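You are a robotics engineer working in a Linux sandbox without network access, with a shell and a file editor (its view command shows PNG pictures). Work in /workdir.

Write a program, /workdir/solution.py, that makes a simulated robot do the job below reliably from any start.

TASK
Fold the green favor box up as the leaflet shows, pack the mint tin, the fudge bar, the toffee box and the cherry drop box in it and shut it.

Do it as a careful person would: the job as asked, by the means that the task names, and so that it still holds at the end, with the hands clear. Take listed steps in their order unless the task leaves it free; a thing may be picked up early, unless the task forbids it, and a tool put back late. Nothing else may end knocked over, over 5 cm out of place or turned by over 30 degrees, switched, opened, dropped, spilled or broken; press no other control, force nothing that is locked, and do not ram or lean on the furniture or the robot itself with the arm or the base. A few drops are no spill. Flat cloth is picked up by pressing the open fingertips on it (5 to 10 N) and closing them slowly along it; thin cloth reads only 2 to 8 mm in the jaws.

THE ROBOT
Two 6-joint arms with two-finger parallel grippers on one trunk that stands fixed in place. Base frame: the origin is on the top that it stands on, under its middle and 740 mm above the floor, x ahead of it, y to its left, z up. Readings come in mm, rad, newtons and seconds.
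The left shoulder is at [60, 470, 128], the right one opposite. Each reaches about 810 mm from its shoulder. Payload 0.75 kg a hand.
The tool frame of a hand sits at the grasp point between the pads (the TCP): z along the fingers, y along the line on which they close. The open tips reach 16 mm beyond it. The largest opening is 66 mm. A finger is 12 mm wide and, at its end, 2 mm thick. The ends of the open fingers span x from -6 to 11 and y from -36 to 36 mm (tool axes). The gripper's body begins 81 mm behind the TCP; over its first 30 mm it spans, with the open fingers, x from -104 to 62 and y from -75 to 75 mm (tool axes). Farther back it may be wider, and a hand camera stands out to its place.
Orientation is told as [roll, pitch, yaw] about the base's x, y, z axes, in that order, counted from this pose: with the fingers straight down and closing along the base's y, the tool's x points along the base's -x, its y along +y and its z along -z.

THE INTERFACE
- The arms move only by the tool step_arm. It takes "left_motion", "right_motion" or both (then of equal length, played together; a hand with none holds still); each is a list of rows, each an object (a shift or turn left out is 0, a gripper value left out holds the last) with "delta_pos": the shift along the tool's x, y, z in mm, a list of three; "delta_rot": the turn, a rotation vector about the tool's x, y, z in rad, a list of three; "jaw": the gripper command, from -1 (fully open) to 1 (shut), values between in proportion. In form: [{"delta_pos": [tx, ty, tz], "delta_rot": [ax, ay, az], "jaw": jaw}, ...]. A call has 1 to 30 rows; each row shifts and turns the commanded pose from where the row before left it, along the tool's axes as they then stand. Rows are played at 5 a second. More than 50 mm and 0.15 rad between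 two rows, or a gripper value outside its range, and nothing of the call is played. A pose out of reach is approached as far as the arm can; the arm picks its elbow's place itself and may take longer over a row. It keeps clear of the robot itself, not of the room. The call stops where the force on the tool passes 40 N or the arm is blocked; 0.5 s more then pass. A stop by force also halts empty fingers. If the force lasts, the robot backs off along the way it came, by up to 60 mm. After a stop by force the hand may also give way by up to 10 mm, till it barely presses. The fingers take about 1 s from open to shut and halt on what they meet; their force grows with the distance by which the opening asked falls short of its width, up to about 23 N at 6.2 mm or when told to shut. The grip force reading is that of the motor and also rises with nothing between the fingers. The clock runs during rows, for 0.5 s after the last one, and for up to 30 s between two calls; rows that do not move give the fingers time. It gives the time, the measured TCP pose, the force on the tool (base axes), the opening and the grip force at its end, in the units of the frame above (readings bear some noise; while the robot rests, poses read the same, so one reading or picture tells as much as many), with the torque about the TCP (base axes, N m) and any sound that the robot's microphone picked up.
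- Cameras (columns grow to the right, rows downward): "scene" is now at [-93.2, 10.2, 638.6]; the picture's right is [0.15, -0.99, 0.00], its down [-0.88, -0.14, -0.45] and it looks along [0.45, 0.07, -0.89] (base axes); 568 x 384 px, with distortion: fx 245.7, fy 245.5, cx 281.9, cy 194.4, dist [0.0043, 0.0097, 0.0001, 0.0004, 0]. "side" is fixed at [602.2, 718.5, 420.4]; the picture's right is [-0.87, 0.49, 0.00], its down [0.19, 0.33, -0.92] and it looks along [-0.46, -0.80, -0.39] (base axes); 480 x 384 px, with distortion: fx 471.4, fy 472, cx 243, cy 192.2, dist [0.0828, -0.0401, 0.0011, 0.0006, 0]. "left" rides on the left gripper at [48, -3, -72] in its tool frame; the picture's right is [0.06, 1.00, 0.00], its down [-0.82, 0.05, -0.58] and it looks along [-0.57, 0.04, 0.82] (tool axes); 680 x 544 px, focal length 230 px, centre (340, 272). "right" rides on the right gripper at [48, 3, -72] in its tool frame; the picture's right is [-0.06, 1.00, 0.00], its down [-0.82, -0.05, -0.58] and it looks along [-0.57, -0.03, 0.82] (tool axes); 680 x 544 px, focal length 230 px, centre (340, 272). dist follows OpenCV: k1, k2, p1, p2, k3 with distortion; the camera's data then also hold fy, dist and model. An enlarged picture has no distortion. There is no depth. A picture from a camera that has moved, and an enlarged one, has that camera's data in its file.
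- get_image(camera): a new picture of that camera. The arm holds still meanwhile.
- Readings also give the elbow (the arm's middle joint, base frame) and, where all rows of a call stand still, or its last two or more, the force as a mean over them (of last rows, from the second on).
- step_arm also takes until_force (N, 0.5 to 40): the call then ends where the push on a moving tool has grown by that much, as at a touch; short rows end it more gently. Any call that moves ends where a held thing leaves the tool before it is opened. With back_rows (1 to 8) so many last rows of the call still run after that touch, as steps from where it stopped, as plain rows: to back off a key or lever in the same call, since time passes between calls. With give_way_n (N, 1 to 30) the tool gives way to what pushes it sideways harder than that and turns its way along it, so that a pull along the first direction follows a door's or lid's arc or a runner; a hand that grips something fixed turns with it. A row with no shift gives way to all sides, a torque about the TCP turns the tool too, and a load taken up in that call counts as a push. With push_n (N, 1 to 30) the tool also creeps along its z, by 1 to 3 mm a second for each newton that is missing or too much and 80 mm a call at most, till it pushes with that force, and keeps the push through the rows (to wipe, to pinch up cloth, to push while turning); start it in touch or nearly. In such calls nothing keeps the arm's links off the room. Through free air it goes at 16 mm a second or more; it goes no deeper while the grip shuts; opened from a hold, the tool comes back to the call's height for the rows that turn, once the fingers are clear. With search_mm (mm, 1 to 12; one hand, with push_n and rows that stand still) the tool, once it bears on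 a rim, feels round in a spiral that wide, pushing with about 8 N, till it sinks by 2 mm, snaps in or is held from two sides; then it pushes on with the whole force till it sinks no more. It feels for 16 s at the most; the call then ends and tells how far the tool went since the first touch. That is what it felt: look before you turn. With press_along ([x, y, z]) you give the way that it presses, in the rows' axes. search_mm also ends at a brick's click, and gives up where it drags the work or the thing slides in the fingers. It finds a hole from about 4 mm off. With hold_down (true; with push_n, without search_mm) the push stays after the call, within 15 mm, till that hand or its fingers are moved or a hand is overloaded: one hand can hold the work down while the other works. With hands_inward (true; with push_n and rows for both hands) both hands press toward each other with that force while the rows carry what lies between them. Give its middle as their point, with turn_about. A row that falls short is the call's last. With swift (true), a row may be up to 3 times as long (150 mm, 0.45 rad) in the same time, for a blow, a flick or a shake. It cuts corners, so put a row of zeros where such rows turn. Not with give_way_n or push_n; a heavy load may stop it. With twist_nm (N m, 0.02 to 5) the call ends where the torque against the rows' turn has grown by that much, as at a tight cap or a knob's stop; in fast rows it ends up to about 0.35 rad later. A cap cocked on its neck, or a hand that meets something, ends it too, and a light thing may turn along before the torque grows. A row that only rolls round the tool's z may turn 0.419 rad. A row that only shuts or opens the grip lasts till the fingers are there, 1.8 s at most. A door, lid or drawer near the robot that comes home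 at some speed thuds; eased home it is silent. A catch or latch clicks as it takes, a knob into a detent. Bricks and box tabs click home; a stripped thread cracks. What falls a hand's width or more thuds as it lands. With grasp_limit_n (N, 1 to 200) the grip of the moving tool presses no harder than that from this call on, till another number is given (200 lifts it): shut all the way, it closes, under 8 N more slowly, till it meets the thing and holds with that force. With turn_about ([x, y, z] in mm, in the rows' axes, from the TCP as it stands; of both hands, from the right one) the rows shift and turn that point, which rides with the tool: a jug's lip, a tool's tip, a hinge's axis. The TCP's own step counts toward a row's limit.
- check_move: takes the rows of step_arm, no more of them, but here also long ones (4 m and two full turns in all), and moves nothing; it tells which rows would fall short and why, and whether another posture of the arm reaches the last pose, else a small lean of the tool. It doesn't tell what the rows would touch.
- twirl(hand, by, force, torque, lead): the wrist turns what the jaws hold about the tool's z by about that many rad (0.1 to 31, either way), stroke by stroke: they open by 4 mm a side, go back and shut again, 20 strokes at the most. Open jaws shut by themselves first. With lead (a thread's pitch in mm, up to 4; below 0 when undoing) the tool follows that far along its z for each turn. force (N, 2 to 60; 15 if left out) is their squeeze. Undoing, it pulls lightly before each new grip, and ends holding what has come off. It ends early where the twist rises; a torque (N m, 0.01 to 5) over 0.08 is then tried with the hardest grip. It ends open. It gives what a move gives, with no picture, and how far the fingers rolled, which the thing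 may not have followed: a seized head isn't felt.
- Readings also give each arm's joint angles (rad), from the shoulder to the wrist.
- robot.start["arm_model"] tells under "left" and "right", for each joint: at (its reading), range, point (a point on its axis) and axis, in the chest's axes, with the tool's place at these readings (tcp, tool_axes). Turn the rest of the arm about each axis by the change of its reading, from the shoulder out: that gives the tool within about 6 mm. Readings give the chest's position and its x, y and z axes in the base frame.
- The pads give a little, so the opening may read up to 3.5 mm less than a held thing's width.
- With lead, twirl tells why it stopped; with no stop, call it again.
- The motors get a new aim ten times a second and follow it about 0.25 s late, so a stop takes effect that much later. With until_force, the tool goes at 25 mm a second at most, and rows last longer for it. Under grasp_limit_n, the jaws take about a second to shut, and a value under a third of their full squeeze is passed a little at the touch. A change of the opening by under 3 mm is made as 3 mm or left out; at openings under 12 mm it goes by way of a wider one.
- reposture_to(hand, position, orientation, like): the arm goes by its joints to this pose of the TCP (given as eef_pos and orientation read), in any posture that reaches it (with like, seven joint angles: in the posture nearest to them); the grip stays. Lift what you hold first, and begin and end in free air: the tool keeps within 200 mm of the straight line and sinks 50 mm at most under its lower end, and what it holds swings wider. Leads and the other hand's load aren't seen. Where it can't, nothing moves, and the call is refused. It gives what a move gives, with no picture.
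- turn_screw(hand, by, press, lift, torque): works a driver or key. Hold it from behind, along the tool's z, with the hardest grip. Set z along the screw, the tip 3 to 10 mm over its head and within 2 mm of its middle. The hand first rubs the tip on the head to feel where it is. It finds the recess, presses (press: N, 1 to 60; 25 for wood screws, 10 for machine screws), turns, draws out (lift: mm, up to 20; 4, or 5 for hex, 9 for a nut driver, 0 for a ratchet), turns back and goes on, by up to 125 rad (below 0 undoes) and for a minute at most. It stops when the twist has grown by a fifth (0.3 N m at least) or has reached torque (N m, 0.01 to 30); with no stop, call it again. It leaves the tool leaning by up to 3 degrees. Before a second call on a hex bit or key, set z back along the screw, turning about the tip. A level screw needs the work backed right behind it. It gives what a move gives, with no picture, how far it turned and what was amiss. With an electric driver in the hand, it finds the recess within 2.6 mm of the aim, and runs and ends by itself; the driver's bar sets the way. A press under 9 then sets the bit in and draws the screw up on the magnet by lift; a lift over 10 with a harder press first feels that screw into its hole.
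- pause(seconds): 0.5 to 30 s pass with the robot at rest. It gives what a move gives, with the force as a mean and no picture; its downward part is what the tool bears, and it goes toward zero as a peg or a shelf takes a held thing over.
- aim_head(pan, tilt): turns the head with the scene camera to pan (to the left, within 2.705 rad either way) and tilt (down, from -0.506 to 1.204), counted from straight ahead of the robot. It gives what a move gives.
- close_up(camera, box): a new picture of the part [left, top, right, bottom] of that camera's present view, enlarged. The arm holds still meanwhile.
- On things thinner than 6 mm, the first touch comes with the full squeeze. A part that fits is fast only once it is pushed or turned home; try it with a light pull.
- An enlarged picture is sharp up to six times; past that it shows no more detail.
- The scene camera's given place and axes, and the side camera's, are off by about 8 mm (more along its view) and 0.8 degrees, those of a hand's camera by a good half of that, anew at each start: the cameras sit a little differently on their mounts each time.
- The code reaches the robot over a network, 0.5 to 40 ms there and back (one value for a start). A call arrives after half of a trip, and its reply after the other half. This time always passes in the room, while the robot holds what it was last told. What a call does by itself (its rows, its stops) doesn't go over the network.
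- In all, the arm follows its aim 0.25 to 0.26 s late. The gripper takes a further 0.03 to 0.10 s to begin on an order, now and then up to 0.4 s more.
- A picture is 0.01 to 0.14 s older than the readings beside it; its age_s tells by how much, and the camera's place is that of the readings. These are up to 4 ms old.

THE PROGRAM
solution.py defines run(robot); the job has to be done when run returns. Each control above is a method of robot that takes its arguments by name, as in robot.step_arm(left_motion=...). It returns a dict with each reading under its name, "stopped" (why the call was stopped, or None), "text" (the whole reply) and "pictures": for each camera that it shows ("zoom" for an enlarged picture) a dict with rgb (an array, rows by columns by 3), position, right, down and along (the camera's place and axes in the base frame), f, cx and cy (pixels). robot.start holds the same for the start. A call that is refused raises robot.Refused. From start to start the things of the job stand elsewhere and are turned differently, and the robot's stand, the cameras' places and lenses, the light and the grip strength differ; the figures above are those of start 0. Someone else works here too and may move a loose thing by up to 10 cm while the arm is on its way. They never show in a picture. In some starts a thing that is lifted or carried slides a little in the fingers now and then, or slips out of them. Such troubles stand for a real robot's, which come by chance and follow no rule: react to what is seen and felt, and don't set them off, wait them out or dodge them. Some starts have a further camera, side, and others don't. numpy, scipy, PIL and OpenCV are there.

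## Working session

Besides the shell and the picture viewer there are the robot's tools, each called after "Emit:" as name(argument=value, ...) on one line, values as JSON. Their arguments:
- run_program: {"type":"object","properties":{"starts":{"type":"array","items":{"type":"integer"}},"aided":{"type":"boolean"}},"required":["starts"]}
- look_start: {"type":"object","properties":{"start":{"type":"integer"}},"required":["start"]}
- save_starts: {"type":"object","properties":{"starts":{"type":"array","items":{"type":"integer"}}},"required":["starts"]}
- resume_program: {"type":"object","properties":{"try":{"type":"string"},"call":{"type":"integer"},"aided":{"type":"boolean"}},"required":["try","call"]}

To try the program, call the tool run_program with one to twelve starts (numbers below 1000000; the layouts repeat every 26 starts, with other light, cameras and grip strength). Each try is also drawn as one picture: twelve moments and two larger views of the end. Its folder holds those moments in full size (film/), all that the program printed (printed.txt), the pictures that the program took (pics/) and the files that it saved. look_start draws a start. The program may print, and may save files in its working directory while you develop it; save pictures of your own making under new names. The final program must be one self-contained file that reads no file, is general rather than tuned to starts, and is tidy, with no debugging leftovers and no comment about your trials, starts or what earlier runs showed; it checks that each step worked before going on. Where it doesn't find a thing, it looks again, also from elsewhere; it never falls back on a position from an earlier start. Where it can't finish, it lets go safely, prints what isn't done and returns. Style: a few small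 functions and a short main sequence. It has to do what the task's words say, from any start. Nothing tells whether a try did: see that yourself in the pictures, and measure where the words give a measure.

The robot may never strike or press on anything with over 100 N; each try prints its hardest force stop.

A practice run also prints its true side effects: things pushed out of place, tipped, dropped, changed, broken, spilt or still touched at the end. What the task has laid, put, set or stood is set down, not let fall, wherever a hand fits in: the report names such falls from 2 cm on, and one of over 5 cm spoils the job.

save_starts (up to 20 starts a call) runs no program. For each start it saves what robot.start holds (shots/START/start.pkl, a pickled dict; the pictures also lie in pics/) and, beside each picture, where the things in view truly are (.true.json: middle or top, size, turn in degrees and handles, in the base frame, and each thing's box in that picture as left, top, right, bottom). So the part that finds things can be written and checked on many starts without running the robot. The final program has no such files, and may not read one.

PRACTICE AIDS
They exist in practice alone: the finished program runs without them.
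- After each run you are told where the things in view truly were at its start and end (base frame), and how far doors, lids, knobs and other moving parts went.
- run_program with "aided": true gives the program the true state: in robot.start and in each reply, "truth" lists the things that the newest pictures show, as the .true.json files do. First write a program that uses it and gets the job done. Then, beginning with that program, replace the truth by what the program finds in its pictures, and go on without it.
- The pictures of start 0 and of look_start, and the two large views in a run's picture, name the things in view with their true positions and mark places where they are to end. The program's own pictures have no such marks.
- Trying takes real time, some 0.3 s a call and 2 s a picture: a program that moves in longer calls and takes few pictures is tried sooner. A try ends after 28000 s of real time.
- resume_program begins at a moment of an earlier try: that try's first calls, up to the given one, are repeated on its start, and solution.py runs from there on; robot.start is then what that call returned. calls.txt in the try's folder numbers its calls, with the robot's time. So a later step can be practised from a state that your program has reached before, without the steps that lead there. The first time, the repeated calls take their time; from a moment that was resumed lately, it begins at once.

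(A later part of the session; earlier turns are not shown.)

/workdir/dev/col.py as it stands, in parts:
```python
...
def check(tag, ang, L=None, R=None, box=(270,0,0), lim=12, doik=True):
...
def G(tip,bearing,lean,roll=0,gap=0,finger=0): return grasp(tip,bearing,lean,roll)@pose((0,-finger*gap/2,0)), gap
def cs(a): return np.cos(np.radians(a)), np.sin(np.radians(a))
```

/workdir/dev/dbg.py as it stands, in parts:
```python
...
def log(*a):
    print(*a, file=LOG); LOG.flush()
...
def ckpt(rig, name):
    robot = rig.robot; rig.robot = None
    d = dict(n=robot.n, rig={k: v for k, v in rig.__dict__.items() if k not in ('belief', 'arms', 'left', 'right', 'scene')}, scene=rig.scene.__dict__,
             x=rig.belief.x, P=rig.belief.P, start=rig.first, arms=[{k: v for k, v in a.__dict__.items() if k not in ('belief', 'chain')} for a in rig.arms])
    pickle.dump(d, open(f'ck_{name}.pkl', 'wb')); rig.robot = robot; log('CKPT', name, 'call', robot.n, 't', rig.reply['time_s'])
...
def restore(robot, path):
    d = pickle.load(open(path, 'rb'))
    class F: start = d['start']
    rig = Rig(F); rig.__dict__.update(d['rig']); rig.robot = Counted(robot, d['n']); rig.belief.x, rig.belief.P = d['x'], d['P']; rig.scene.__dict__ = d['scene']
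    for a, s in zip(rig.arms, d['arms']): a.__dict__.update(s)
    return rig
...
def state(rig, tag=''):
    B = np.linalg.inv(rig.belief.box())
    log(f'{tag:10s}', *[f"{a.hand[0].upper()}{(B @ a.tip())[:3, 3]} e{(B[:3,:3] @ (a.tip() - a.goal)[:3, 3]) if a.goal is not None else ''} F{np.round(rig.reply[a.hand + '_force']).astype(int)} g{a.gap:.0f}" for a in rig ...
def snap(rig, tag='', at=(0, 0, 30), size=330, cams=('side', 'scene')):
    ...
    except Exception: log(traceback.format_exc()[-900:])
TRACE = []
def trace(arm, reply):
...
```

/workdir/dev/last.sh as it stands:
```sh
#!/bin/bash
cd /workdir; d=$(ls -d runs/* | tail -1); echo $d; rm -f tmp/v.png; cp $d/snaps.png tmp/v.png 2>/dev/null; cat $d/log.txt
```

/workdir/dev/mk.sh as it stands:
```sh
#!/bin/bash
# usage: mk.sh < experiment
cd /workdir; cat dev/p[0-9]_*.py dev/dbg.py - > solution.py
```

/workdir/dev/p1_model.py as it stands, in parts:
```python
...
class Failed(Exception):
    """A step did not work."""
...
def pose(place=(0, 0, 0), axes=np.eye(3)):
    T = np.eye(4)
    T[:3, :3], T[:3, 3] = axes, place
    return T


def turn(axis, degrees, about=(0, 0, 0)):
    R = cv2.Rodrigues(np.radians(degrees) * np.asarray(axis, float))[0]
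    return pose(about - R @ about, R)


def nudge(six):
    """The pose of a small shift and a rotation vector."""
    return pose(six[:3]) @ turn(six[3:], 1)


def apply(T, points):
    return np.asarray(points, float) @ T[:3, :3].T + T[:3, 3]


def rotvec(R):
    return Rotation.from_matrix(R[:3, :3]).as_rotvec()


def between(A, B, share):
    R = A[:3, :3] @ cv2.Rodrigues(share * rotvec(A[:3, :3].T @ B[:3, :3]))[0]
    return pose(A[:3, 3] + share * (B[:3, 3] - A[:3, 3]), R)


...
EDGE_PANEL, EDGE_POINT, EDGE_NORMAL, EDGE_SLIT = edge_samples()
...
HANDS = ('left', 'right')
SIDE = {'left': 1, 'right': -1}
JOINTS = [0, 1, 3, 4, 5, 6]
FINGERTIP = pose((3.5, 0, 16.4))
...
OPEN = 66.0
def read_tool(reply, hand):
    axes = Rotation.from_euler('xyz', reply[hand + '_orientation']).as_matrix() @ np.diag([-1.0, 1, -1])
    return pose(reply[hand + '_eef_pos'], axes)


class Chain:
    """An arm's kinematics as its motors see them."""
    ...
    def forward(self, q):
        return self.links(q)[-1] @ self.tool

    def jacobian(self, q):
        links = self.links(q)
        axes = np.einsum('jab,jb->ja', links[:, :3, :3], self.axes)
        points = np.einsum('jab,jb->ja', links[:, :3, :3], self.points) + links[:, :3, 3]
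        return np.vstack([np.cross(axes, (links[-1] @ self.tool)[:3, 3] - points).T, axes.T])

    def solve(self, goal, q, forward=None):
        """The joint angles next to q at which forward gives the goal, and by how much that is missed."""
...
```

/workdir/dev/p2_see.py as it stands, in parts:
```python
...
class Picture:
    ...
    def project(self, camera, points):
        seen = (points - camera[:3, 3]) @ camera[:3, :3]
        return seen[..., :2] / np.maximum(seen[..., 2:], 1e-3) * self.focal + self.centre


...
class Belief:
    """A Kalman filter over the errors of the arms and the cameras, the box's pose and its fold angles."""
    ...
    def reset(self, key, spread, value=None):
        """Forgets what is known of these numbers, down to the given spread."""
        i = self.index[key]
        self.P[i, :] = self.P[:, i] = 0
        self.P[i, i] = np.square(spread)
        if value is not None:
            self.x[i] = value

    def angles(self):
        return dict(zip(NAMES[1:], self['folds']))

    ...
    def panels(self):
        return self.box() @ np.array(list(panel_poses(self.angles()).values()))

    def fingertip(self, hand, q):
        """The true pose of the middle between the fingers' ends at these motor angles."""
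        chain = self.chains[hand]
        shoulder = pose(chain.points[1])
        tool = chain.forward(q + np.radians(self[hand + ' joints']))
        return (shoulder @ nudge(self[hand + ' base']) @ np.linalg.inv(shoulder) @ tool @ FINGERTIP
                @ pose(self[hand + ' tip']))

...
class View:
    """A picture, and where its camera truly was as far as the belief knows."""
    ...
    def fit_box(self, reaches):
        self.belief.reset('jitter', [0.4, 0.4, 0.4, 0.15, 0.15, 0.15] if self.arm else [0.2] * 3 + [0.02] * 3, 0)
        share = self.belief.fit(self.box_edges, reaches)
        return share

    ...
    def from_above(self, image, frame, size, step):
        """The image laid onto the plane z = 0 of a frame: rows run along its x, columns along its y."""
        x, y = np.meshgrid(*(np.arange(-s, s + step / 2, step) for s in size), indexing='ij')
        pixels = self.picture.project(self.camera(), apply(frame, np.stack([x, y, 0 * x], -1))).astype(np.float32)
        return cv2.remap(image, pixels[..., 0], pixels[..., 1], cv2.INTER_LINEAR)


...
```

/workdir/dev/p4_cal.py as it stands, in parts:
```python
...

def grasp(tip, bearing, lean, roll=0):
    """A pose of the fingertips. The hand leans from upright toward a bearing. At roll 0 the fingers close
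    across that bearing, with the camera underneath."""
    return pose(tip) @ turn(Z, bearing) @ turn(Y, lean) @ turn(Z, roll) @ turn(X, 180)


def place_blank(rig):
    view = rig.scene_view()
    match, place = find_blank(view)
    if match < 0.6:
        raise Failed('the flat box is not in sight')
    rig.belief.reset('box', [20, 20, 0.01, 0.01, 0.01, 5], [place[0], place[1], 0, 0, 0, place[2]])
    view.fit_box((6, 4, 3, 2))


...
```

```bash
cd /workdir; cat > dev/p3_move.py <<'E'


# ---------------------------------------------------------------- moving

STIFFNESS = np.array([60, 265, 227, 78, 37, 10.4])
FRICTION = np.array([4, 16, 9, 4, 5, 4]) * 1e-3


def grasp(tip, bearing, lean, roll=0):
    """A pose of the fingertips. The hand leans from upright toward a bearing. At roll 0 the fingers close
    across that bearing, with the camera underneath."""
    return pose(tip) @ turn(Z, bearing) @ turn(Y, lean) @ turn(Z, roll) @ turn(X, 180)


class Arm:
    """Plans in true poses of the fingertips and leads the soft joints by what their friction holds back."""

    def __init__(self, start, hand, belief):
        self.hand, self.side, self.belief, self.chain = hand, SIDE[hand], belief, belief.chains[hand]
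        self.mount = np.linalg.inv(read_tool(start, hand) @ FINGERTIP) @ Picture(start['pictures'][hand]).told
        self.read(start)
        self.let_be()

    def read(self, reply):
        rough = np.array(reply[self.hand + '_joint angles'])[JOINTS]
        self.q = self.chain.solve(read_tool(reply, self.hand), rough)[0]
        self.gap = reply[self.hand + '_finger_gap']

    def let_be(self):
        """Takes the measured pose as the commanded one, as the robot does at the start and after a stop."""
        self.aim, self.command = self.q.copy(), self.chain.forward(self.q)
        self.heading, self.bias, self.push = np.zeros(6), np.zeros(6), np.zeros(3)

    def tip(self, q=None):
        return self.belief.fingertip(self.hand, self.q if q is None else q)

    @property
    def goal(self):
        return self.tip(self.aim)

    def at(self, tip, bearing, lean, roll=0, lower=0):
        """A grasp in the box frame, told as for the left hand and mirrored for the right. With the gap
        between the fingers given as lower, the point is that of the lower finger."""
        s = self.side
        return self.belief.box() @ grasp(np.multiply(tip, (1, s, 1)), s * bearing, lean, s * roll) \
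            @ pose((0, -s * lower / 2, 0))

    def joints_for(self, goal, q):
        q, miss = self.chain.solve(goal, q, self.tip)
        if miss > 1 or (q < self.chain.range[:, 0] + 0.02).any() or (q > self.chain.range[:, 1] - 0.02).any():
            raise Failed(f'the {self.hand} hand cannot reach {np.round(goal[:3, 3])} {q} {miss}')
        return q

    def posture_for(self, goal):
        """The joint angles for a goal with the forearm turned least."""
        found = []
        for bend, roll in ((1, 0), (1, 2), (1, -2), (-1, 0), (-1, 2), (-1, -2)):
            try:
                found.append(self.joints_for(goal, np.r_[self.chain.rest[:3], 0, bend, roll]))
            except Failed:
                pass
        if not found:
            raise Failed(f'the {self.hand} hand cannot reach {np.round(goal[:3, 3])}')
        return min(found, key=lambda q: abs(q[3]) + (q[4] < 0))

    def row(self, q, push):
        """The row that takes the joints to q, with the fingertips pushing with a force (N) on what they touch."""
        self.heading = np.clip(self.heading + (q - self.aim) / 1e-3, -1, 1)
        self.bias *= np.exp(-np.abs(q - self.aim) / 0.04)
        self.aim, self.push = q, push
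        strain = self.chain.jacobian(q)[:3].T @ push / 1000 / STIFFNESS
        self.heading = np.clip(self.heading + 0.3 * strain / FRICTION, -1, 1)
        command = self.chain.forward(q + FRICTION * self.heading + self.bias + strain)
        step = np.linalg.inv(self.command) @ command
        self.command = command
        return {'delta_pos': step[:3, 3].tolist(), 'delta_rot': rotvec(step).tolist()}


class Rig:
    def __init__(self, robot):
        self.robot, self.reply = robot, robot.start
        self.belief = Belief({hand: Chain(robot.start, hand) for hand in HANDS})
        self.arms = self.left, self.right = [Arm(robot.start, hand, self.belief) for hand in HANDS]
        self.scene = Picture(robot.start['pictures']['scene'])

    def play(self, rows, gap=None):
        for arm in gap or ():
            rows[arm][0]['jaw'] = 1 - 2 * gap[arm] / OPEN
        for first in range(0, len(next(iter(rows.values()))), 30):
            self.reply = self.robot.step_arm(**{arm.hand + '_motion': r[first:first + 30] for arm, r in rows.items()})
            for arm in self.arms:
                arm.read(self.reply)
            if self.reply['stopped']:
                for arm in rows:
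                    arm.let_be()
                raise Failed('a move was stopped: ' + str(self.reply['stopped']))

    def move(self, paths, speed=120, gap=None, push=None):
        """Leads each arm through its list of poses, at a speed in mm/s. The fingers go to their gap at
        once; the push (N, per arm) is reached by the end of the first stretch."""
        plans = {arm: [(arm.aim, arm.push)] for arm in paths}
        for goals in zip(*paths.values()):
            starts = [arm.tip(plan[-1][0]) for arm, plan in plans.items()]
            pushes = [(plan[-1][1], np.array((push or {}).get(arm, (0, 0, 0)), float)) for arm, plan in plans.items()]
            span = max(max(np.linalg.norm(b[:3, 3] - a[:3, 3]) * 5 / speed,
                           np.linalg.norm(rotvec(a.T @ b)) / min(0.09, speed / 700), np.linalg.norm(g - f) / 2.5)
                       for a, b, (f, g) in zip(starts, goals, pushes))
            count = max(1, int(np.ceil(span - 0.1)))
            for share in np.arange(1, count + 1) / count:
                for (arm, plan), a, b, (f, g) in zip(plans.items(), starts, goals, pushes):
                    plan.append((arm.joints_for(between(a, b, share), plan[-1][0]), f + share * (g - f)))
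        self.play({arm: [arm.row(*step) for step in plan[1:]] for arm, plan in plans.items()}, gap)

    def swing(self, goals, gap=None):
        """Takes arms by their joints to poses in free air."""
        ways = {arm: np.linspace(arm.aim, arm.posture_for(goal), 41) for arm, goal in goals.items()}
        steps = [np.linalg.inv(arm.tip(p)) @ arm.tip(q) for arm, way in ways.items() for p, q in zip(way, way[1:])]
        count = int(np.ceil(40 * max(max(np.linalg.norm(T[:3, 3]) / 30, np.linalg.norm(rotvec(T)) / 0.1)
                                     for T in steps)))
        count = max(count, *(int(np.abs(way[-1] - way[0]).max() / 0.14) + 1 for way in ways.values()))
        self.play({arm: [arm.row(q, np.zeros(3)) for q in np.linspace(way[0], way[-1], count + 1)[1:]]
                   for arm, way in ways.items()}, gap)

    def settle(self, *arms, within=0.7):
        """Corrects the commands of hands in free air till they stand at their goals."""
        for _ in range(5):
            off = [arm for arm in arms if np.linalg.norm((arm.tip() - arm.goal)[:3, 3]) > within]
            if not off:
                return
            for arm in off:
                error = arm.aim - arm.q
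                matters = np.linalg.norm(arm.chain.jacobian(arm.q)[:3], axis=0) * np.abs(error) > within / 2
                back = matters & (error * arm.heading < 0)
                arm.heading = np.where(back, np.sign(error), arm.heading)
                arm.bias = np.where(back, -0.35 * FRICTION * arm.heading, arm.bias + 0.9 * error * matters)
            self.play({arm: [arm.row(arm.aim, arm.push)] for arm in off})

    def grip(self, gaps):
        self.play({arm: [{}] for arm in gaps}, gaps)

    def wait(self, seconds):
        self.reply = self.robot.pause(seconds=seconds)
        for arm in self.arms:
            arm.read(self.reply)

    def hand_view(self, arm):
        return View(self.belief, self.robot.get_image(camera=arm.hand)['pictures'][arm.hand], arm)

    def scene_view(self, points=None):
        """The head's picture, enlarged to the part that shows the points if any are given."""
        if points is None:
            return View(self.belief, self.robot.get_image(camera='scene')['pictures']['scene'])
        pixels = self.scene.project(self.scene.told @ nudge(self.belief['scene']), np.array(points, float))
        size = np.array(self.scene.rgb.shape[1::-1])
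        box = np.r_[np.clip(pixels.min(0) - 6, 0, size - 20), np.clip(pixels.max(0) + 6, 20, size)]
        return View(self.belief, self.robot.close_up(camera='scene', box=box.tolist())['pictures']['zoom'])
E
python3 - <<'E'
s=open('/workdir/dev/p4_cal.py').read()
a=s.index('def grasp'); b=s.index('def place_blank')
open('/workdir/dev/p4_cal.py','w').write(s[:a]+s[b:])
s=open('/workdir/dev/dbg.py').read()
s=s.replace("for a, s in zip(rig.arms, d['arms']): a.__dict__.update(s)","for a, s in zip(rig.arms, d['arms']): s.pop('goal', 0); a.__dict__.update(s)")
s=s[:s.index('TRACE = []')]
open('/workdir/dev/dbg.py','w').write(s)
E
cat > tmp/c.py <<'E'
exec(open('/workdir/dev/col.py').read())
def bk(a,r=45,o=3): c,s=cs(a); return (-54-r*c-o*s, 1.5+r*s-o*c)
def fr(a,r=45,o=3): x,z=bk(a,r,o); return -x,z
for bx in (220,333):
  for a,r,y,o,b,l in ((30,115,-140,20,-92,75),(30,115,-100,20,-92,75),(42,112,-72,12,-100,80),(60,95,-68,6,-112,80),(80,70,-65,4,-122,72),(95,47,-65,3,-125,62),(135,44,-65,3,-125,50)):
    x,z=bk(a,r,o)
    check(f'back{a}',{'back':a},G((50,-10,3),48,50,0,66) if a in (30,135) else None,G((x,y,z),b,l,0),box=(bx,0,0),lim=8)
for a in (0,45,90,135):
    x,z=fr(a)
    check(f'front{a}',{'back':85,'front':a},G((-20,40,3),0,15,180,66),G((x,-50,z),-55,50,-90),box=(333,0,0),lim=8)
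E
python3 tmp/c.py
```

```text
back30 L:q[  48.   40.   86.   58.   63. -116.] r480 f+/table-1 f-/table-1 cam/table6 | R:q[  95.   16.  167. -173.   78.  180.] r126 LIMIT cam/table3 | hands 205 d405-d405
back30 L:q[  48.   40.   86.   58.   63. -116.] r480 f+/table-1 f-/table-1 cam/table6 | R:q[ 94.  16. 160.   6. -71.  -1.] r165 f+/wing-:-1 f-/wing-:-5 cam/table3 | hands 182 d405-d405
back42 R:q[ 97.  15. 154.  18. -70.  -3.] r191 f+/lid:2 f+/wing-:-4 f+u/wing-:-2 f-/lid:-1 f-/wing-:-10 f-u/wing-:-6
back60 R:q[  97.   12.  151. -148.   66.  171.] r207 f+/lid:1 f+/wing-:1 f+u/wing-:5 f-/lid:-3 f-/wing-:-9 f-u/wing-:-10
back80 R:q[  95.   10.  146. -135.   53.  162.] r232 f+/lid:1 f+/wing-:7 f-/lid:-2 f-/wing-:-2 f-u/wing-:-2
back95 R:q[  90.    9.  142. -128.   40.  154.] r250 f+/back:0 f+/lid:1 f-/back:-1 f-/lid:-1 f-/back ear-:4 f-/wing-:1 f-u/wing-:3
back135 L:q[  48.   40.   86.   58.   63. -116.] r480 f+/table-1 f-/table-1 f-u/lid:7 rail/lid:2 rail/wing+:0 d405/lid:-0 d405/tuck:-24 cam/table6 | R:q[  81.    7.  136. -117.   22.  136.] r276 f+/back:0 f+/lid:3 f-/back:-1 f-/lid:2 f-/back ear-:5 | hands 86 d405-d405
back30 L:q[  40.   55.   55.   51.   79. -107.] r562 f+/table-1 f-/table-1 cam/table6 | R:q[ 50.  16. 160. -39. -72.   2.] r161 cam/table3 | hands 205 d405-d405
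back30 L:q[  40.   55.   55.   51.   79. -107.] r562 f+/table-1 f-/table-1 cam/table6 | R:q[ 58.  17. 154. -32. -67.   5.] r193 f+/wing-:-1 f-/wing-:-5 cam/table3 | hands 182 d405-d405
back42 R:q[  64.   16.  151.  163.   67. -176.] r210 LIMIT f+/lid:2 f+/wing-:-4 f+u/wing-:-2 f-/lid:-1 f-/wing-:-10 f-u/wing-:-6
back60 R:q[ 67.  13. 148.  -1. -61.   0.] r222 f+/lid:1 f+/wing-:1 f+u/wing-:5 f-/lid:-3 f-/wing-:-9 f-u/wing-:-10
back80 R:q[ 68.  12. 142.  13. -47.  -6.] r249 f+/lid:1 f+/wing-:7 f-/lid:-2 f-/wing-:-2 f-u/wing-:-2
back95 R:q[  66.   12.  137. -161.   32.  169.] r273 f+/back:0 f+/lid:1 f-/back:-1 f-/lid:-1 f-/back ear-:4 f-/wing-:1 f-u/wing-:3
back135 L:q[  40.   55.   55.   51.   79. -107.] r562 f+/table-1 f-/table-1 f-u/lid:7 rail/lid:2 rail/wing+:0 d405/lid:-0 d405/tuck:-24 cam/table6 | R:q[  60.   12.  128. -159.   11.  162.] r313 f+/back:0 f+/lid:3 f-/back:-1 f-/lid:2 f-/back ear-:5 | hands 86 d405-d405
front0 L:q[54. 43. 66. 12. 80. 51.] r536 cam/lid:2 | R:q[ 31.  53.  61.  52.  77. -21.] r547 f+/table-2 f-/table-3 rail/table2 | hands 59 rail-rail
front45 L:q[54. 43. 66. 12. 80. 51.] r536 cam/lid:2 | R:q[ 32.  48.  64.  51.  78. -19.] r539 f+/front:-4 f-/front:-5 f-/front ear-:6 | hands 46 f--f+
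front90 L:q[54. 43. 66. 12. 80. 51.] r536 cam/lid:2 | R:q[ 34.  41.  74.  52.  75. -21.] r514 f+/front:-3 f-/front:-2 | hands 27 f--f+
front135 L:q[54. 43. 66. 12. 80. 51.] r536 f+/front:4 f+/front ear+:5 f+u/front:4 f+u/front ear+:5 f-/front:4 f-u/front:4 cam/lid:2 | R:q[ 36.  38.  83.  55.  70. -24.] r487 f+/front:-1 f-/front:-2 | hands 19 rail-f+
```

```bash
cd /workdir; cat >> dev/p2_see.py <<'E'


def find_far_edge(view):
    """How far ahead the table ends."""
    blue = np.float32(view.picture.rgb[..., 2])
    table = view.from_above(blue, pose((380, 0, 0)), (180, 420), 2)
    fall = np.median((table[:-4] - table[4:]) / (table[:-4] + table[4:] + 1), axis=1)
    return 204 + 2 * fall.argmax()
E
cat > dev/p5_fold.py <<'E'


# ---------------------------------------------------------------- folding

def polar(centre, radius, angle, below=0):
    """A point of a panel that has turned up by an angle about centre, as (outward, up), or one below it."""
    c, s = np.cos(np.radians(angle)), np.sin(np.radians(angle))
    return centre[0] + radius * c + below * s, centre[1] + radius * s - below * c


def raised(T, height):
    return pose((0, 0, height)) @ T


def backed(T, distance):
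    return T @ pose((0, 0, -distance))


def press(rig, spots, force=9, clear=45):
    """Sets fingertips down on the card."""
    rig.move({arm: [raised(T, clear), raised(T, 8)] for arm, T in spots.items()})
    rig.move({arm: [T] for arm, T in spots.items()}, speed=40)
    rig.move({arm: [T] for arm, T in spots.items()}, push={arm: (0, 0, -force) for arm in spots})


def lift_off(rig, *arms, height=60):
    rig.move({arm: [arm.goal, raised(arm.goal, 10)] for arm in arms}, speed=60)
    rig.move({arm: [raised(arm.goal, height)] for arm in arms})


def look(rig, shift=4, yaw=2, **folds):
    """Finds the box anew from the head."""
    rig.belief.reset('box', [shift, shift, 0.01, 0.01, 0.01, yaw])
    view = rig.scene_view(np.vstack([apply(T, EDGE_POINT[EDGE_PANEL == k]) for k, T in enumerate(rig.belief.panels())]))
    share = view.fit_box((20, 12, 8, 4, 2))
    log('look', round(share, 2), rig.belief['box'], {k: round(v) for k, v in rig.belief.angles().items() if abs(v) > 1})
    return share


def expect(rig, spread, angles):
    for name, angle in angles.items():
        rig.belief.reset(name, spread, angle)


def drag(rig, arms, x, y):
    """Slides the box to a place, squarely, under fingertips that press on it."""
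    for _ in range(4):
        now = rig.belief['box']
        if np.hypot(x - now[0], y - now[1]) < 4 and abs(now[5]) < 2:
            return
        box, goal = rig.belief.box(), pose((x, y, 0))
        way = [between(box, goal, share) @ np.linalg.inv(box) for share in (0.25, 0.5, 0.75, 1)]
        rig.move({arm: [pose(apply(T, arm.goal[:3, 3]), arm.goal[:3, :3]) for T in way] for arm in arms},
                 speed=50, push={arm: arm.push for arm in arms})
        rig.belief.x[rig.belief.index['box']] = x, y, 0, 0, 0, 0
        look(rig, 8, 4)
    raise Failed('the box does not slide into place')


def square_up(rig, x, y):
    spots = {arm: arm.at((-10, 70, 3), 90, 30, 90) for arm in rig.arms}
    rig.swing({arm: raised(T, 60) for arm, T in spots.items()}, gap={arm: 0 for arm in rig.arms})
    press(rig, spots, 4)
    drag(rig, rig.arms, x, y)
    lift_off(rig, *rig.arms)


def under_front(arm, radius, angle, crease):
    x, z = polar((crease, 1.5), radius, angle, 3)
    return arm.at((x, 35, z), 50, 50)


def start_back_crease(rig):
    """Lifts the floor by its overhanging front while the back wall is held down."""
    left, right = rig.arms
    rig.move({right: [under_front(right, 195, 15, -54), under_front(right, 190, -6, -54)]})
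    press(rig, {left: left.at((-70, -25, 3), 115, 35, 90)})
    rig.move({right: [under_front(right, 156, -6, -54)]}, speed=40); snap(rig, 'under', (100, 0, 10), 200, ('side',))
    arc = [under_front(right, radius, angle, -54) for radius, angle in ((150, 5), (145, 20), (142, 35), (140, 50), (140, 65))]
    rig.move({right: arc}, speed=70)
    rig.wait(4); snap(rig, 'lifted', (0, 0, 60), 400, ('side',))
    rig.move({right: [arc[-2], arc[-3], under_front(right, 150, 20, -54), under_front(right, 200, 15, -54)]})
    snap(rig, 'back', (0, 0, 60), 400, ('side',))
    lift_off(rig, left, height=120)
    snap(rig, 'free', (0, 0, 60), 400, ('side',))
E
dev/mk.sh <<'E'
def experiment(robot):
    rig = restore(robot, '/workdir/runs/010_start24/ck_cal.pkl'); L, R = rig.arms
    edge = find_far_edge(rig.scene_view()); log('edge', edge)
    square_up(rig, edge - 82, 60); state(rig, 'square'); ckpt(rig, 'square')
    start_back_crease(rig); ckpt(rig, 'crease')
E
```

```text
(no output)
```

Emit:
resume_program(try="010_start24", call=20, aided=true)

```text
start 24: the program ran to its end; ended at 61 s after 25 calls; force stops 0; side effects: none; picture: runs/016_start24/film.png
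truly, at the start (base frame, mm): green favor box middle [223.0, -11.0, 2.0], turned 93.0 degrees; mint tin middle [26.0, -306.0, 9.0], turned 116.0 degrees; green favor box inside top [219.0, -11.0, 3.0], turned 93.0 degrees; fudge bar middle [167.0, -274.0, 9.0], turned -66.0 degrees; toffee box middle [62.0, 231.0, 9.0], turned -8.0 degrees; cherry drop box middle [72.0, 339.0, 9.0], turned 111.0 degrees; green favor box left front ear middle [308.0, -120.0, 2.0], turned to -0.0 degrees (shut 90.0, open 0.0); green favor box right front ear middle [296.0, 107.0, 2.0], turned to -0.0 degrees (shut 90.0, open 0.0); green favor box left outer wall middle [230.0, -131.0, 2.0], turned to -0.0 degrees (shut 90.0, open 0.0); green favor box left wall top middle [231.0, -161.0, 2.0], turned to 0.0 degrees (shut 90.0, open 0.0); green favor box left inner wall middle [233.0, -190.0, 2.0], turned to 0.0 degrees (shut 90.0, open 0.0); green favor box right outer wall middle [216.0, 109.0, 2.0], turned to -0.0 degrees (shut 90.0, open 0.0); green favor box right wall top middle [215.0, 139.0, 2.0], turned to 0.0 degrees (shut 90.0, open 0.0); green favor box front wall middle [303.0, -7.0, 2.0], turned to 0.0 degrees (shut 90.0, open 0.0); green favor box right inner wall middle [213.0, 168.0, 2.0], turned to 0.0 degrees (shut 90.0, open 0.0); green favor box left back ear middle [150.0, -129.0, 2.0], turned to 0.0 degrees (shut 90.0, open 0.0)
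truly, at the end (base frame, mm): green favor box middle [261.0, 62.0, 25.0], turned 90.0 degrees; mint tin middle [26.0, -306.0, 9.0], turned 116.0 degrees; green favor box inside top [256.0, 62.0, 25.0], turned 90.0 degrees; fudge bar middle [167.0, -274.0, 9.0], turned -66.0 degrees; toffee box middle [62.0, 231.0, 9.0], turned -8.0 degrees; cherry drop box middle [72.0, 339.0, 9.0], turned 111.0 degrees; green favor box front wall middle [331.0, 63.0, 63.0], turned to 7.9 degrees (shut 90.0, open 0.0); green favor box left front ear middle [331.0, -51.0, 63.0], turned to 0.1 degrees (shut 90.0, open 0.0); green favor box back wall middle [185.0, 62.0, 2.0], turned to 25.4 degrees (shut 90.0, open 0.0); green favor box lid middle [107.0, 61.0, 2.0], turned to 0.2 degrees (shut 90.0, open 0.0); green favor box left outer wall middle [261.0, -58.0, 26.0], turned to 1.3 degrees (shut 90.0, open 0.0); green favor box left back ear middle [188.0, -52.0, 2.0], turned to 0.1 degrees (shut 90.0, open 0.0); green favor box right front ear middle [329.0, 176.0, 63.0], turned to 0.0 degrees (shut 90.0, open 0.0); green favor box left lid wing middle [106.0, -40.0, 2.0], turned to 0.2 degrees (shut 90.0, open 0.0); green favor box left wall top middle [261.0, -88.0, 26.0], turned to -0.0 degrees (shut 90.0, open 0.0); green favor box right outer wall middle [259.0, 182.0, 26.0], turned to 1.3 degrees (shut 90.0, open 0.0)
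truly, parts that move: green favor box left front ear turns from 90 (shut) to 0 (open) degrees: -0 at the start, -0 to 0.1 on the way, 0.1 at the end; green favor box right front ear turns from 90 (shut) to 0 (open) degrees: -0 at the start, -0 to -0 on the way, 0 at the end; green favor box left outer wall turns from 90 (shut) to 0 (open) degrees: -0 at the start, -0 to 3.6 on the way, 1.3 at the end; green favor box left wall top turns from 90 (shut) to 0 (open) degrees: 0 at the start, 0 to 0 on the way, -0 at the end; green favor box left inner wall turns from 90 (shut) to 0 (open) degrees: 0 at the start, 0 to 0 on the way, -0 at the end; green favor box right outer wall turns from 90 (shut) to 0 (open) degrees: -0 at the start, -0 to 2.9 on the way, 1.3 at the end; green favor box right wall top turns from 90 (shut) to 0 (open) degrees: 0 at the start, 0 to 0 on the way, -0 at the end; green favor box front wall turns from 90 (shut) to 0 (open) degrees: 0 at the start, 0 to 19.9 on the way, 7.9 at the end
```

```bash
cd /workdir; dev/last.sh
```

```text
runs/016_start24
edge 350
look 0.72 [263.3  48.1   0.    0.   -0.    2.2] {}
look 0.71 [268.7  58.5   0.    0.   -0.    1.3] {}
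square     L[-2.  83.8 70.2] e[-1.1 -0.3 -2.8] F[ 0  0 -5] g0 R[ -9.9 -56.9  64.8] e[-0.4 -1.4 -8.1] F[-1 -1 -5] g0 | box[267.0, 63.0, 2.0]y2t0
CKPT square call 31 t 35.9
under      L[-69.4 -24.8   3.6] e[0.6 0.2 0.6] F[-2 -3 17] g0 R[107.5 -37.9 -27.6] e[ 6.7 -2.9 -9.8] F[18 11 -4] g0 | box[266.0, 62.0, 3.0]y1t2 back=2
lifted     L[-70.8 -24.9   4.3] e[-0.8  0.1  1.3] F[-4 -4 17] g0 R[ 15.8 -38.2 114. ] e[  7.9  -3.2 -13.2] F[11  6 -5] g0 | box[240.0, 61.0, 48.0]y0t57 back=57 front=20 back ear-=-1 outer-=3 back ear+=-1 outer+=3
back       L[-70.5 -24.2   3.7] e[-0.5  0.8  0.7] F[-2 -6 15] g0 R[140.  -35.8  47.1] e[ 0.  -0.8 -3.3] F[-13 -11  -1] g0 | box[260.0, 61.0, 25.0]y0t26 back=26 front=8 outer-=4
free       L[-72.6 -23.2 128.4] e[-2.6  1.8 -4.6] F[ 1  0 -5] g0 R[141.  -35.5  47.1] e[ 1.1 -0.5 -3.3] F[-11  -9   0] g0 | box[261.0, 62.0, 25.0]y0t26 front=8 back=25 outer-=1 outer+=1
CKPT crease call 45 t 61.2
```

View /workdir/tmp/v.png

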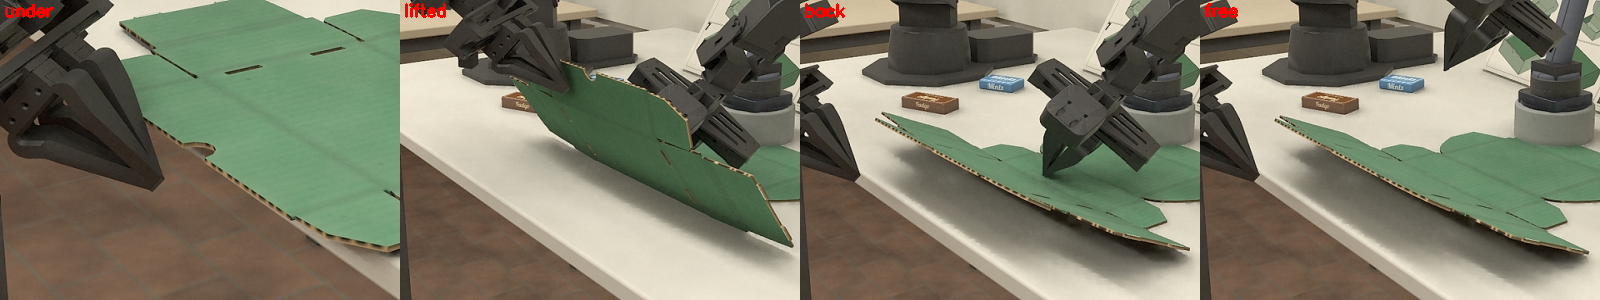

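```bash
cd /workdir; cat >> dev/dbg.py <<'E'
TRACE = []
_play = Rig.play
def play(self, rows, gap=None):
    _play(self, rows, gap)
    for arm in rows:
        TRACE.append(dict(hand=arm.hand, q=arm.q.copy(), aim=arm.aim.copy(), sent=arm.chain.solve(arm.command, arm.aim)[0], heading=arm.heading.copy(), push=arm.push.copy(), t=self.reply['time_s'], F=self.reply[arm.hand + '_force'], tip=arm.tip(), n=len(rows[arm])))
    pickle.dump(TRACE, open('trace.pkl', 'wb'))
Rig.play = play
E
python3 - <<'E'
s=open('/workdir/dev/p5_fold.py').read()
s=s[:s.index('def start_back_crease')]+'''def start_back_crease(rig):
    """Lifts the floor by its overhanging front while the back wall is held down."""
    left, right = rig.arms
    rig.move({right: [under_front(right, 195, 15, -54), under_front(right, 190, -6, -54)]})
    press(rig, {left: left.at((-70, -25, 3), 115, 35, 90)})
    rig.move({right: [under_front(right, 156, -6, -54)]}, speed=40)
    arc = [under_front(right, radius, angle, -54) for radius, angle in ((150, 5), (145, 20), (142, 35), (140, 50), (140, 65))]
    rig.move({right: arc}, speed=70)
    rig.wait(4)
    rig.move({right: [arc[-2], arc[-3], under_front(right, 150, 20, -54), under_front(right, 200, 15, -54)]})
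    lift_off(rig, left, height=120)


def raise_back(rig):
    left, right = rig.arms
    box = rig.belief.box()
    rig.move({right: [right.at((140, 150, 130), 70, 40)]})
    spot = left.at((59, 0, 3.5), 35, 53)
    tilted = [box @ turn(Y, -angle, (-54, 0, 0)) @ np.linalg.inv(box) @ spot for angle in (42, 30, 20, 10, 4)]
    rig.swing({left: tilted[0]}, gap={left: OPEN})
    rig.move({left: tilted[1:]}, speed=70)
    press(rig, {left: spot}, clear=8)
    expect(rig, 6, {'back': 26})
    look(rig)
    start = rig.belief.angles()['back']

    def behind(angle, radius, y, below, bearing, lean):
        x, z = polar((54, 1.5), radius, angle, below)
        return right.at((-x, y, z), bearing, lean)

    rig.swing({right: raised(behind(start, 115, 150, 18, 92, 63), 90)})
    rig.move({right: [behind(start, 115, 145, 18, 92, 63)]}); snap(rig, 'ready', (-120, -80, 60), 400, ('side', 'right'))
    way = [(start + 2, 115, 112, 18, 92, 66), (start + 10, 114, 92, 18, 95, 73), (48, 108, 76, 12, 102, 78), (62, 95, 68, 6, 112, 78),
           (80, 70, 65, 4, 122, 72), (95, 47, 65, 3, 125, 68), (110, 45, 65, 3, 125, 66), (125, 44, 65, 3, 125, 64), (140, 44, 65, 3, 125, 62)]
    for w in way:
        rig.move({right: [behind(*w)]}, speed=60); state(rig, str(w[0]))
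        if w[0] in (48, 80, 140): snap(rig, str(w[0]), (-80, -40, 70), 400, ('side',))
    rig.wait(15); state(rig, 'held')
    rig.move({right: [behind(*w) for w in way[-2:-5:-1]] + [behind(70, 47, 100, 10, 125, 66)]}); snap(rig, 'rest', (-50, 0, 70), 450, ('side', 'scene'))
'''
open('/workdir/dev/p5_fold.py','w').write(s)
E
dev/mk.sh <<'E'
def experiment(robot):
    rig = restore(robot, '/workdir/runs/016_start24/ck_crease.pkl'); L, R = rig.arms
    raise_back(rig); ckpt(rig, 'back')
E
```

```text
(no output)
```

Emit:
resume_program(try="016_start24", call=45, aided=true)

```text
start 24: the program ran to its end; ended at 109 s after 28 calls; force stops 0; side effects: favour box is still touched; favour box front is still touched; favour box flap is still touched; picture: runs/017_start24/film.png
truly, at the start (base frame, mm): green favor box middle [223.0, -11.0, 2.0], turned 93.0 degrees; mint tin middle [26.0, -306.0, 9.0], turned 116.0 degrees; green favor box inside top [219.0, -11.0, 3.0], turned 93.0 degrees; fudge bar middle [167.0, -274.0, 9.0], turned -66.0 degrees; toffee box middle [62.0, 231.0, 9.0], turned -8.0 degrees; cherry drop box middle [72.0, 339.0, 9.0], turned 111.0 degrees; green favor box left front ear middle [308.0, -120.0, 2.0], turned to -0.0 degrees (shut 90.0, open 0.0); green favor box right front ear middle [296.0, 107.0, 2.0], turned to -0.0 degrees (shut 90.0, open 0.0); green favor box left outer wall middle [230.0, -131.0, 2.0], turned to -0.0 degrees (shut 90.0, open 0.0); green favor box left wall top middle [231.0, -161.0, 2.0], turned to 0.0 degrees (shut 90.0, open 0.0); green favor box left inner wall middle [233.0, -190.0, 2.0], turned to 0.0 degrees (shut 90.0, open 0.0); green favor box right outer wall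 middle [216.0, 109.0, 2.0], turned to -0.0 degrees (shut 90.0, open 0.0); green favor box right wall top middle [215.0, 139.0, 2.0], turned to 0.0 degrees (shut 90.0, open 0.0); green favor box front wall middle [303.0, -7.0, 2.0], turned to 0.0 degrees (shut 90.0, open 0.0); green favor box right inner wall middle [213.0, 168.0, 2.0], turned to 0.0 degrees (shut 90.0, open 0.0); green favor box left back ear middle [150.0, -129.0, 2.0], turned to 0.0 degrees (shut 90.0, open 0.0)
truly, at the end (base frame, mm): green favor box middle [267.0, 62.0, 2.0], turned 90.0 degrees; mint tin middle [26.0, -306.0, 9.0], turned 116.0 degrees; green favor box inside top [263.0, 62.0, 3.0], turned 90.0 degrees; fudge bar middle [167.0, -274.0, 9.0], turned -66.0 degrees; toffee box middle [62.0, 231.0, 9.0], turned -8.0 degrees; cherry drop box middle [72.0, 339.0, 9.0], turned 111.0 degrees; green favor box front wall middle [347.0, 63.0, 2.0], turned to -0.0 degrees (shut 90.0, open 0.0); green favor box left back ear middle [189.0, -52.0, 6.0], turned to 0.1 degrees (shut 90.0, open 0.0); green favor box left lid wing middle [108.0, -40.0, 17.0], turned to 0.1 degrees (shut 90.0, open 0.0); green favor box left outer wall middle [268.0, -58.0, 2.0], turned to 1.0 degrees (shut 90.0, open 0.0); green favor box left wall top middle [268.0, -88.0, 2.0], turned to -0.0 degrees (shut 90.0, open 0.0); green favor box right front ear middle [345.0, 176.0, 2.0], turned to 0.0 degrees (shut 90.0, open 0.0); green favor box left inner wall middle [268.0, -117.0, 3.0], turned to -0.0 degrees (shut 90.0, open 0.0); green favor box left front ear middle [347.0, -51.0, 2.0], turned to 0.1 degrees (shut 90.0, open 0.0); green favor box back wall middle [187.0, 62.0, 6.0], turned to 10.4 degrees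 (shut 90.0, open 0.0); green favor box right outer wall middle [266.0, 182.0, 2.0], turned to 1.0 degrees (shut 90.0, open 0.0)
truly, parts that move: green favor box left front ear turns from 90 (shut) to 0 (open) degrees: -0 at the start, -0 to 0.1 on the way, 0.1 at the end; green favor box right front ear turns from 90 (shut) to 0 (open) degrees: -0 at the start, -0 to -0 on the way, 0 at the end; green favor box left outer wall turns from 90 (shut) to 0 (open) degrees: -0 at the start, -0 to 3.6 on the way, 1 at the end; green favor box left wall top turns from 90 (shut) to 0 (open) degrees: 0 at the start, 0 to 0 on the way, -0 at the end; green favor box left inner wall turns from 90 (shut) to 0 (open) degrees: 0 at the start, 0 to 0 on the way, -0 at the end; green favor box right outer wall turns from 90 (shut) to 0 (open) degrees: -0 at the start, -0 to 2.9 on the way, 1 at the end; green favor box right wall top turns from 90 (shut) to 0 (open) degrees: 0 at the start, 0 to 0 on the way, -0 at the end; green favor box front wall turns from 90 (shut) to 0 (open) degrees: 0 at the start, 0 to 19.9 on the way, -0 at the end
```

```bash
cd /workdir; dev/last.sh
```

```text
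runs/017_start24
look 0.46 [269.3  59.4   0.    0.    0.   -0.2] {'back': 28}
ready      L[61.  -3.5  7.9] e[ 2.8 -4.   4.4] F[ 0 -1 21] g66 R[-163.4 -145.9   38.6] e[ 0.8 -0.9 -0.4] F[1 1 4] g0 | box[267.0, 62.0, 2.0]y0t0 outer+=1 outer-=1 back=10 lid=-4
29.71538219508843 L[61.2 -3.4  8. ] e[ 3.  -3.9  4.5] F[ 0  0 21] g66 R[-161.2 -111.8   39.8] e[ 1.7  0.2 -3.1] F[-1 -5  4] g0 | box[267.0, 62.0, 2.0]y0t0 lid=-4 outer+=1 outer-=1 back=10
37.71538219508843 L[61.2 -3.4  8. ] e[ 3.  -3.9  4.5] F[ 0  0 21] g66 R[-153.4  -92.4   55.3] e[ 1.8 -0.4 -1.7] F[-1 -5  4] g0 | box[267.0, 62.0, 2.0]y0t0 lid=-4 outer+=1 outer-=1 back=10
48         L[61.3 -3.4  8. ] e[ 3.1 -3.9  4.5] F[ 0 -1 21] g66 R[-133.8  -76.5   72.3] e[ 1.4 -0.5 -1.4] F[ 0 -6  4] g0 | box[267.0, 62.0, 2.0]y0t0 lid=-4 back=10 outer+=1 outer-=1
48         L[61.3 -3.4  8. ] e[ 3.1 -3.9  4.5] F[ 0 -1 21] g66 R[-133.8  -76.5   72.3] e[ 1.4 -0.5 -1.4] F[ 0 -6  4] g0 | box[267.0, 62.0, 2.0]y0t0 lid=-4 back=10 outer+=1 outer-=1
62         L[61.4 -3.4  8. ] e[ 3.2 -3.9  4.5] F[ 1 -1 21] g66 R[-103.8  -68.2   79.4] e[ 0.1 -0.2 -3.1] F[ 1 -3 -4] g0 | box[267.0, 62.0, 2.0]y0t0 back=10 lid=-4 outer+=1 outer-=1
80         L[61.4 -3.4  8. ] e[ 3.2 -3.9  4.5] F[ 0 -1 20] g66 R[-68.9 -64.6  68.2] e[ 1.2  0.4 -1.5] F[ 0 -6  2] g0 | box[267.0, 62.0, 2.0]y0t0 back=10 outer-=1 lid=-4 outer+=1
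80         L[61.4 -3.4  8. ] e[ 3.2 -3.9  4.5] F[ 0 -1 20] g66 R[-68.9 -64.6  68.2] e[ 1.2  0.4 -1.5] F[ 0 -6  2] g0 | box[267.0, 62.0, 2.0]y0t0 back=10 outer-=1 lid=-4 outer+=1
95         L[61.5 -3.4  8. ] e[ 3.3 -3.9  4.5] F[ 0  0 21] g66 R[-51.  -65.5  46.5] e[ 1.9 -0.5 -2.1] F[ 0 -6  2] g0 | box[267.0, 62.0, 2.0]y0t0 outer-=1 back=10 lid=-4
110        L[61.5 -3.4  8. ] e[ 3.3 -3.9  4.5] F[ 0  0 22] g66 R[-40.4 -64.3  43.5] e[ 1.   0.7 -1.3] F[-2 -3 -3] g0 | box[267.0, 62.0, 2.0]y0t0 outer-=1 back=10 outer+=1
125        L[61.5 -3.3  8. ] e[ 3.3 -3.8  4.5] F[ 1 -1 22] g66 R[-30.1 -64.5  38.6] e[ 1.1  0.5 -0.7] F[-2 -6  1] g0 | box[267.0, 62.0, 2.0]y0t0 outer-=1 back=10 outer+=1
140        L[61.5 -3.3  8. ] e[ 3.3 -3.8  4.5] F[ 1 -1 20] g66 R[-21.  -65.7  32. ] e[ 1.2 -0.7 -0.1] F[-2 -6  2] g0 | box[267.0, 62.0, 2.0]y0t0 outer-=1 back=10 outer+=1
140        L[61.5 -3.3  8. ] e[ 3.3 -3.8  4.5] F[ 1 -1 20] g66 R[-21.  -65.7  32. ] e[ 1.2 -0.7 -0.1] F[-2 -6  2] g0 | box[267.0, 62.0, 2.0]y0t0 outer-=1 back=10 outer+=1
held       L[61.6 -3.   8. ] e[ 3.4 -3.5  4.5] F[ 0  0 22] g66 R[-19.5 -63.8  32. ] e[ 2.8  1.2 -0.1] F[-2 -3  1] g0 | box[267.0, 62.0, 2.0]y0t0 outer-=1 back=10 outer+=1
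rest       L[61.6 -3.   8. ] e[ 3.4 -3.5  4.5] F[ 1 -1 22] g66 R[ -75.7 -100.4   41.7] e[ 3.8 -0.4 -0.5] F[ 1  6 -5] g0 | box[267.0, 62.0, 2.0]y0t0 outer-=1 back=10 outer+=1
CKPT back call 73 t 108.5
```

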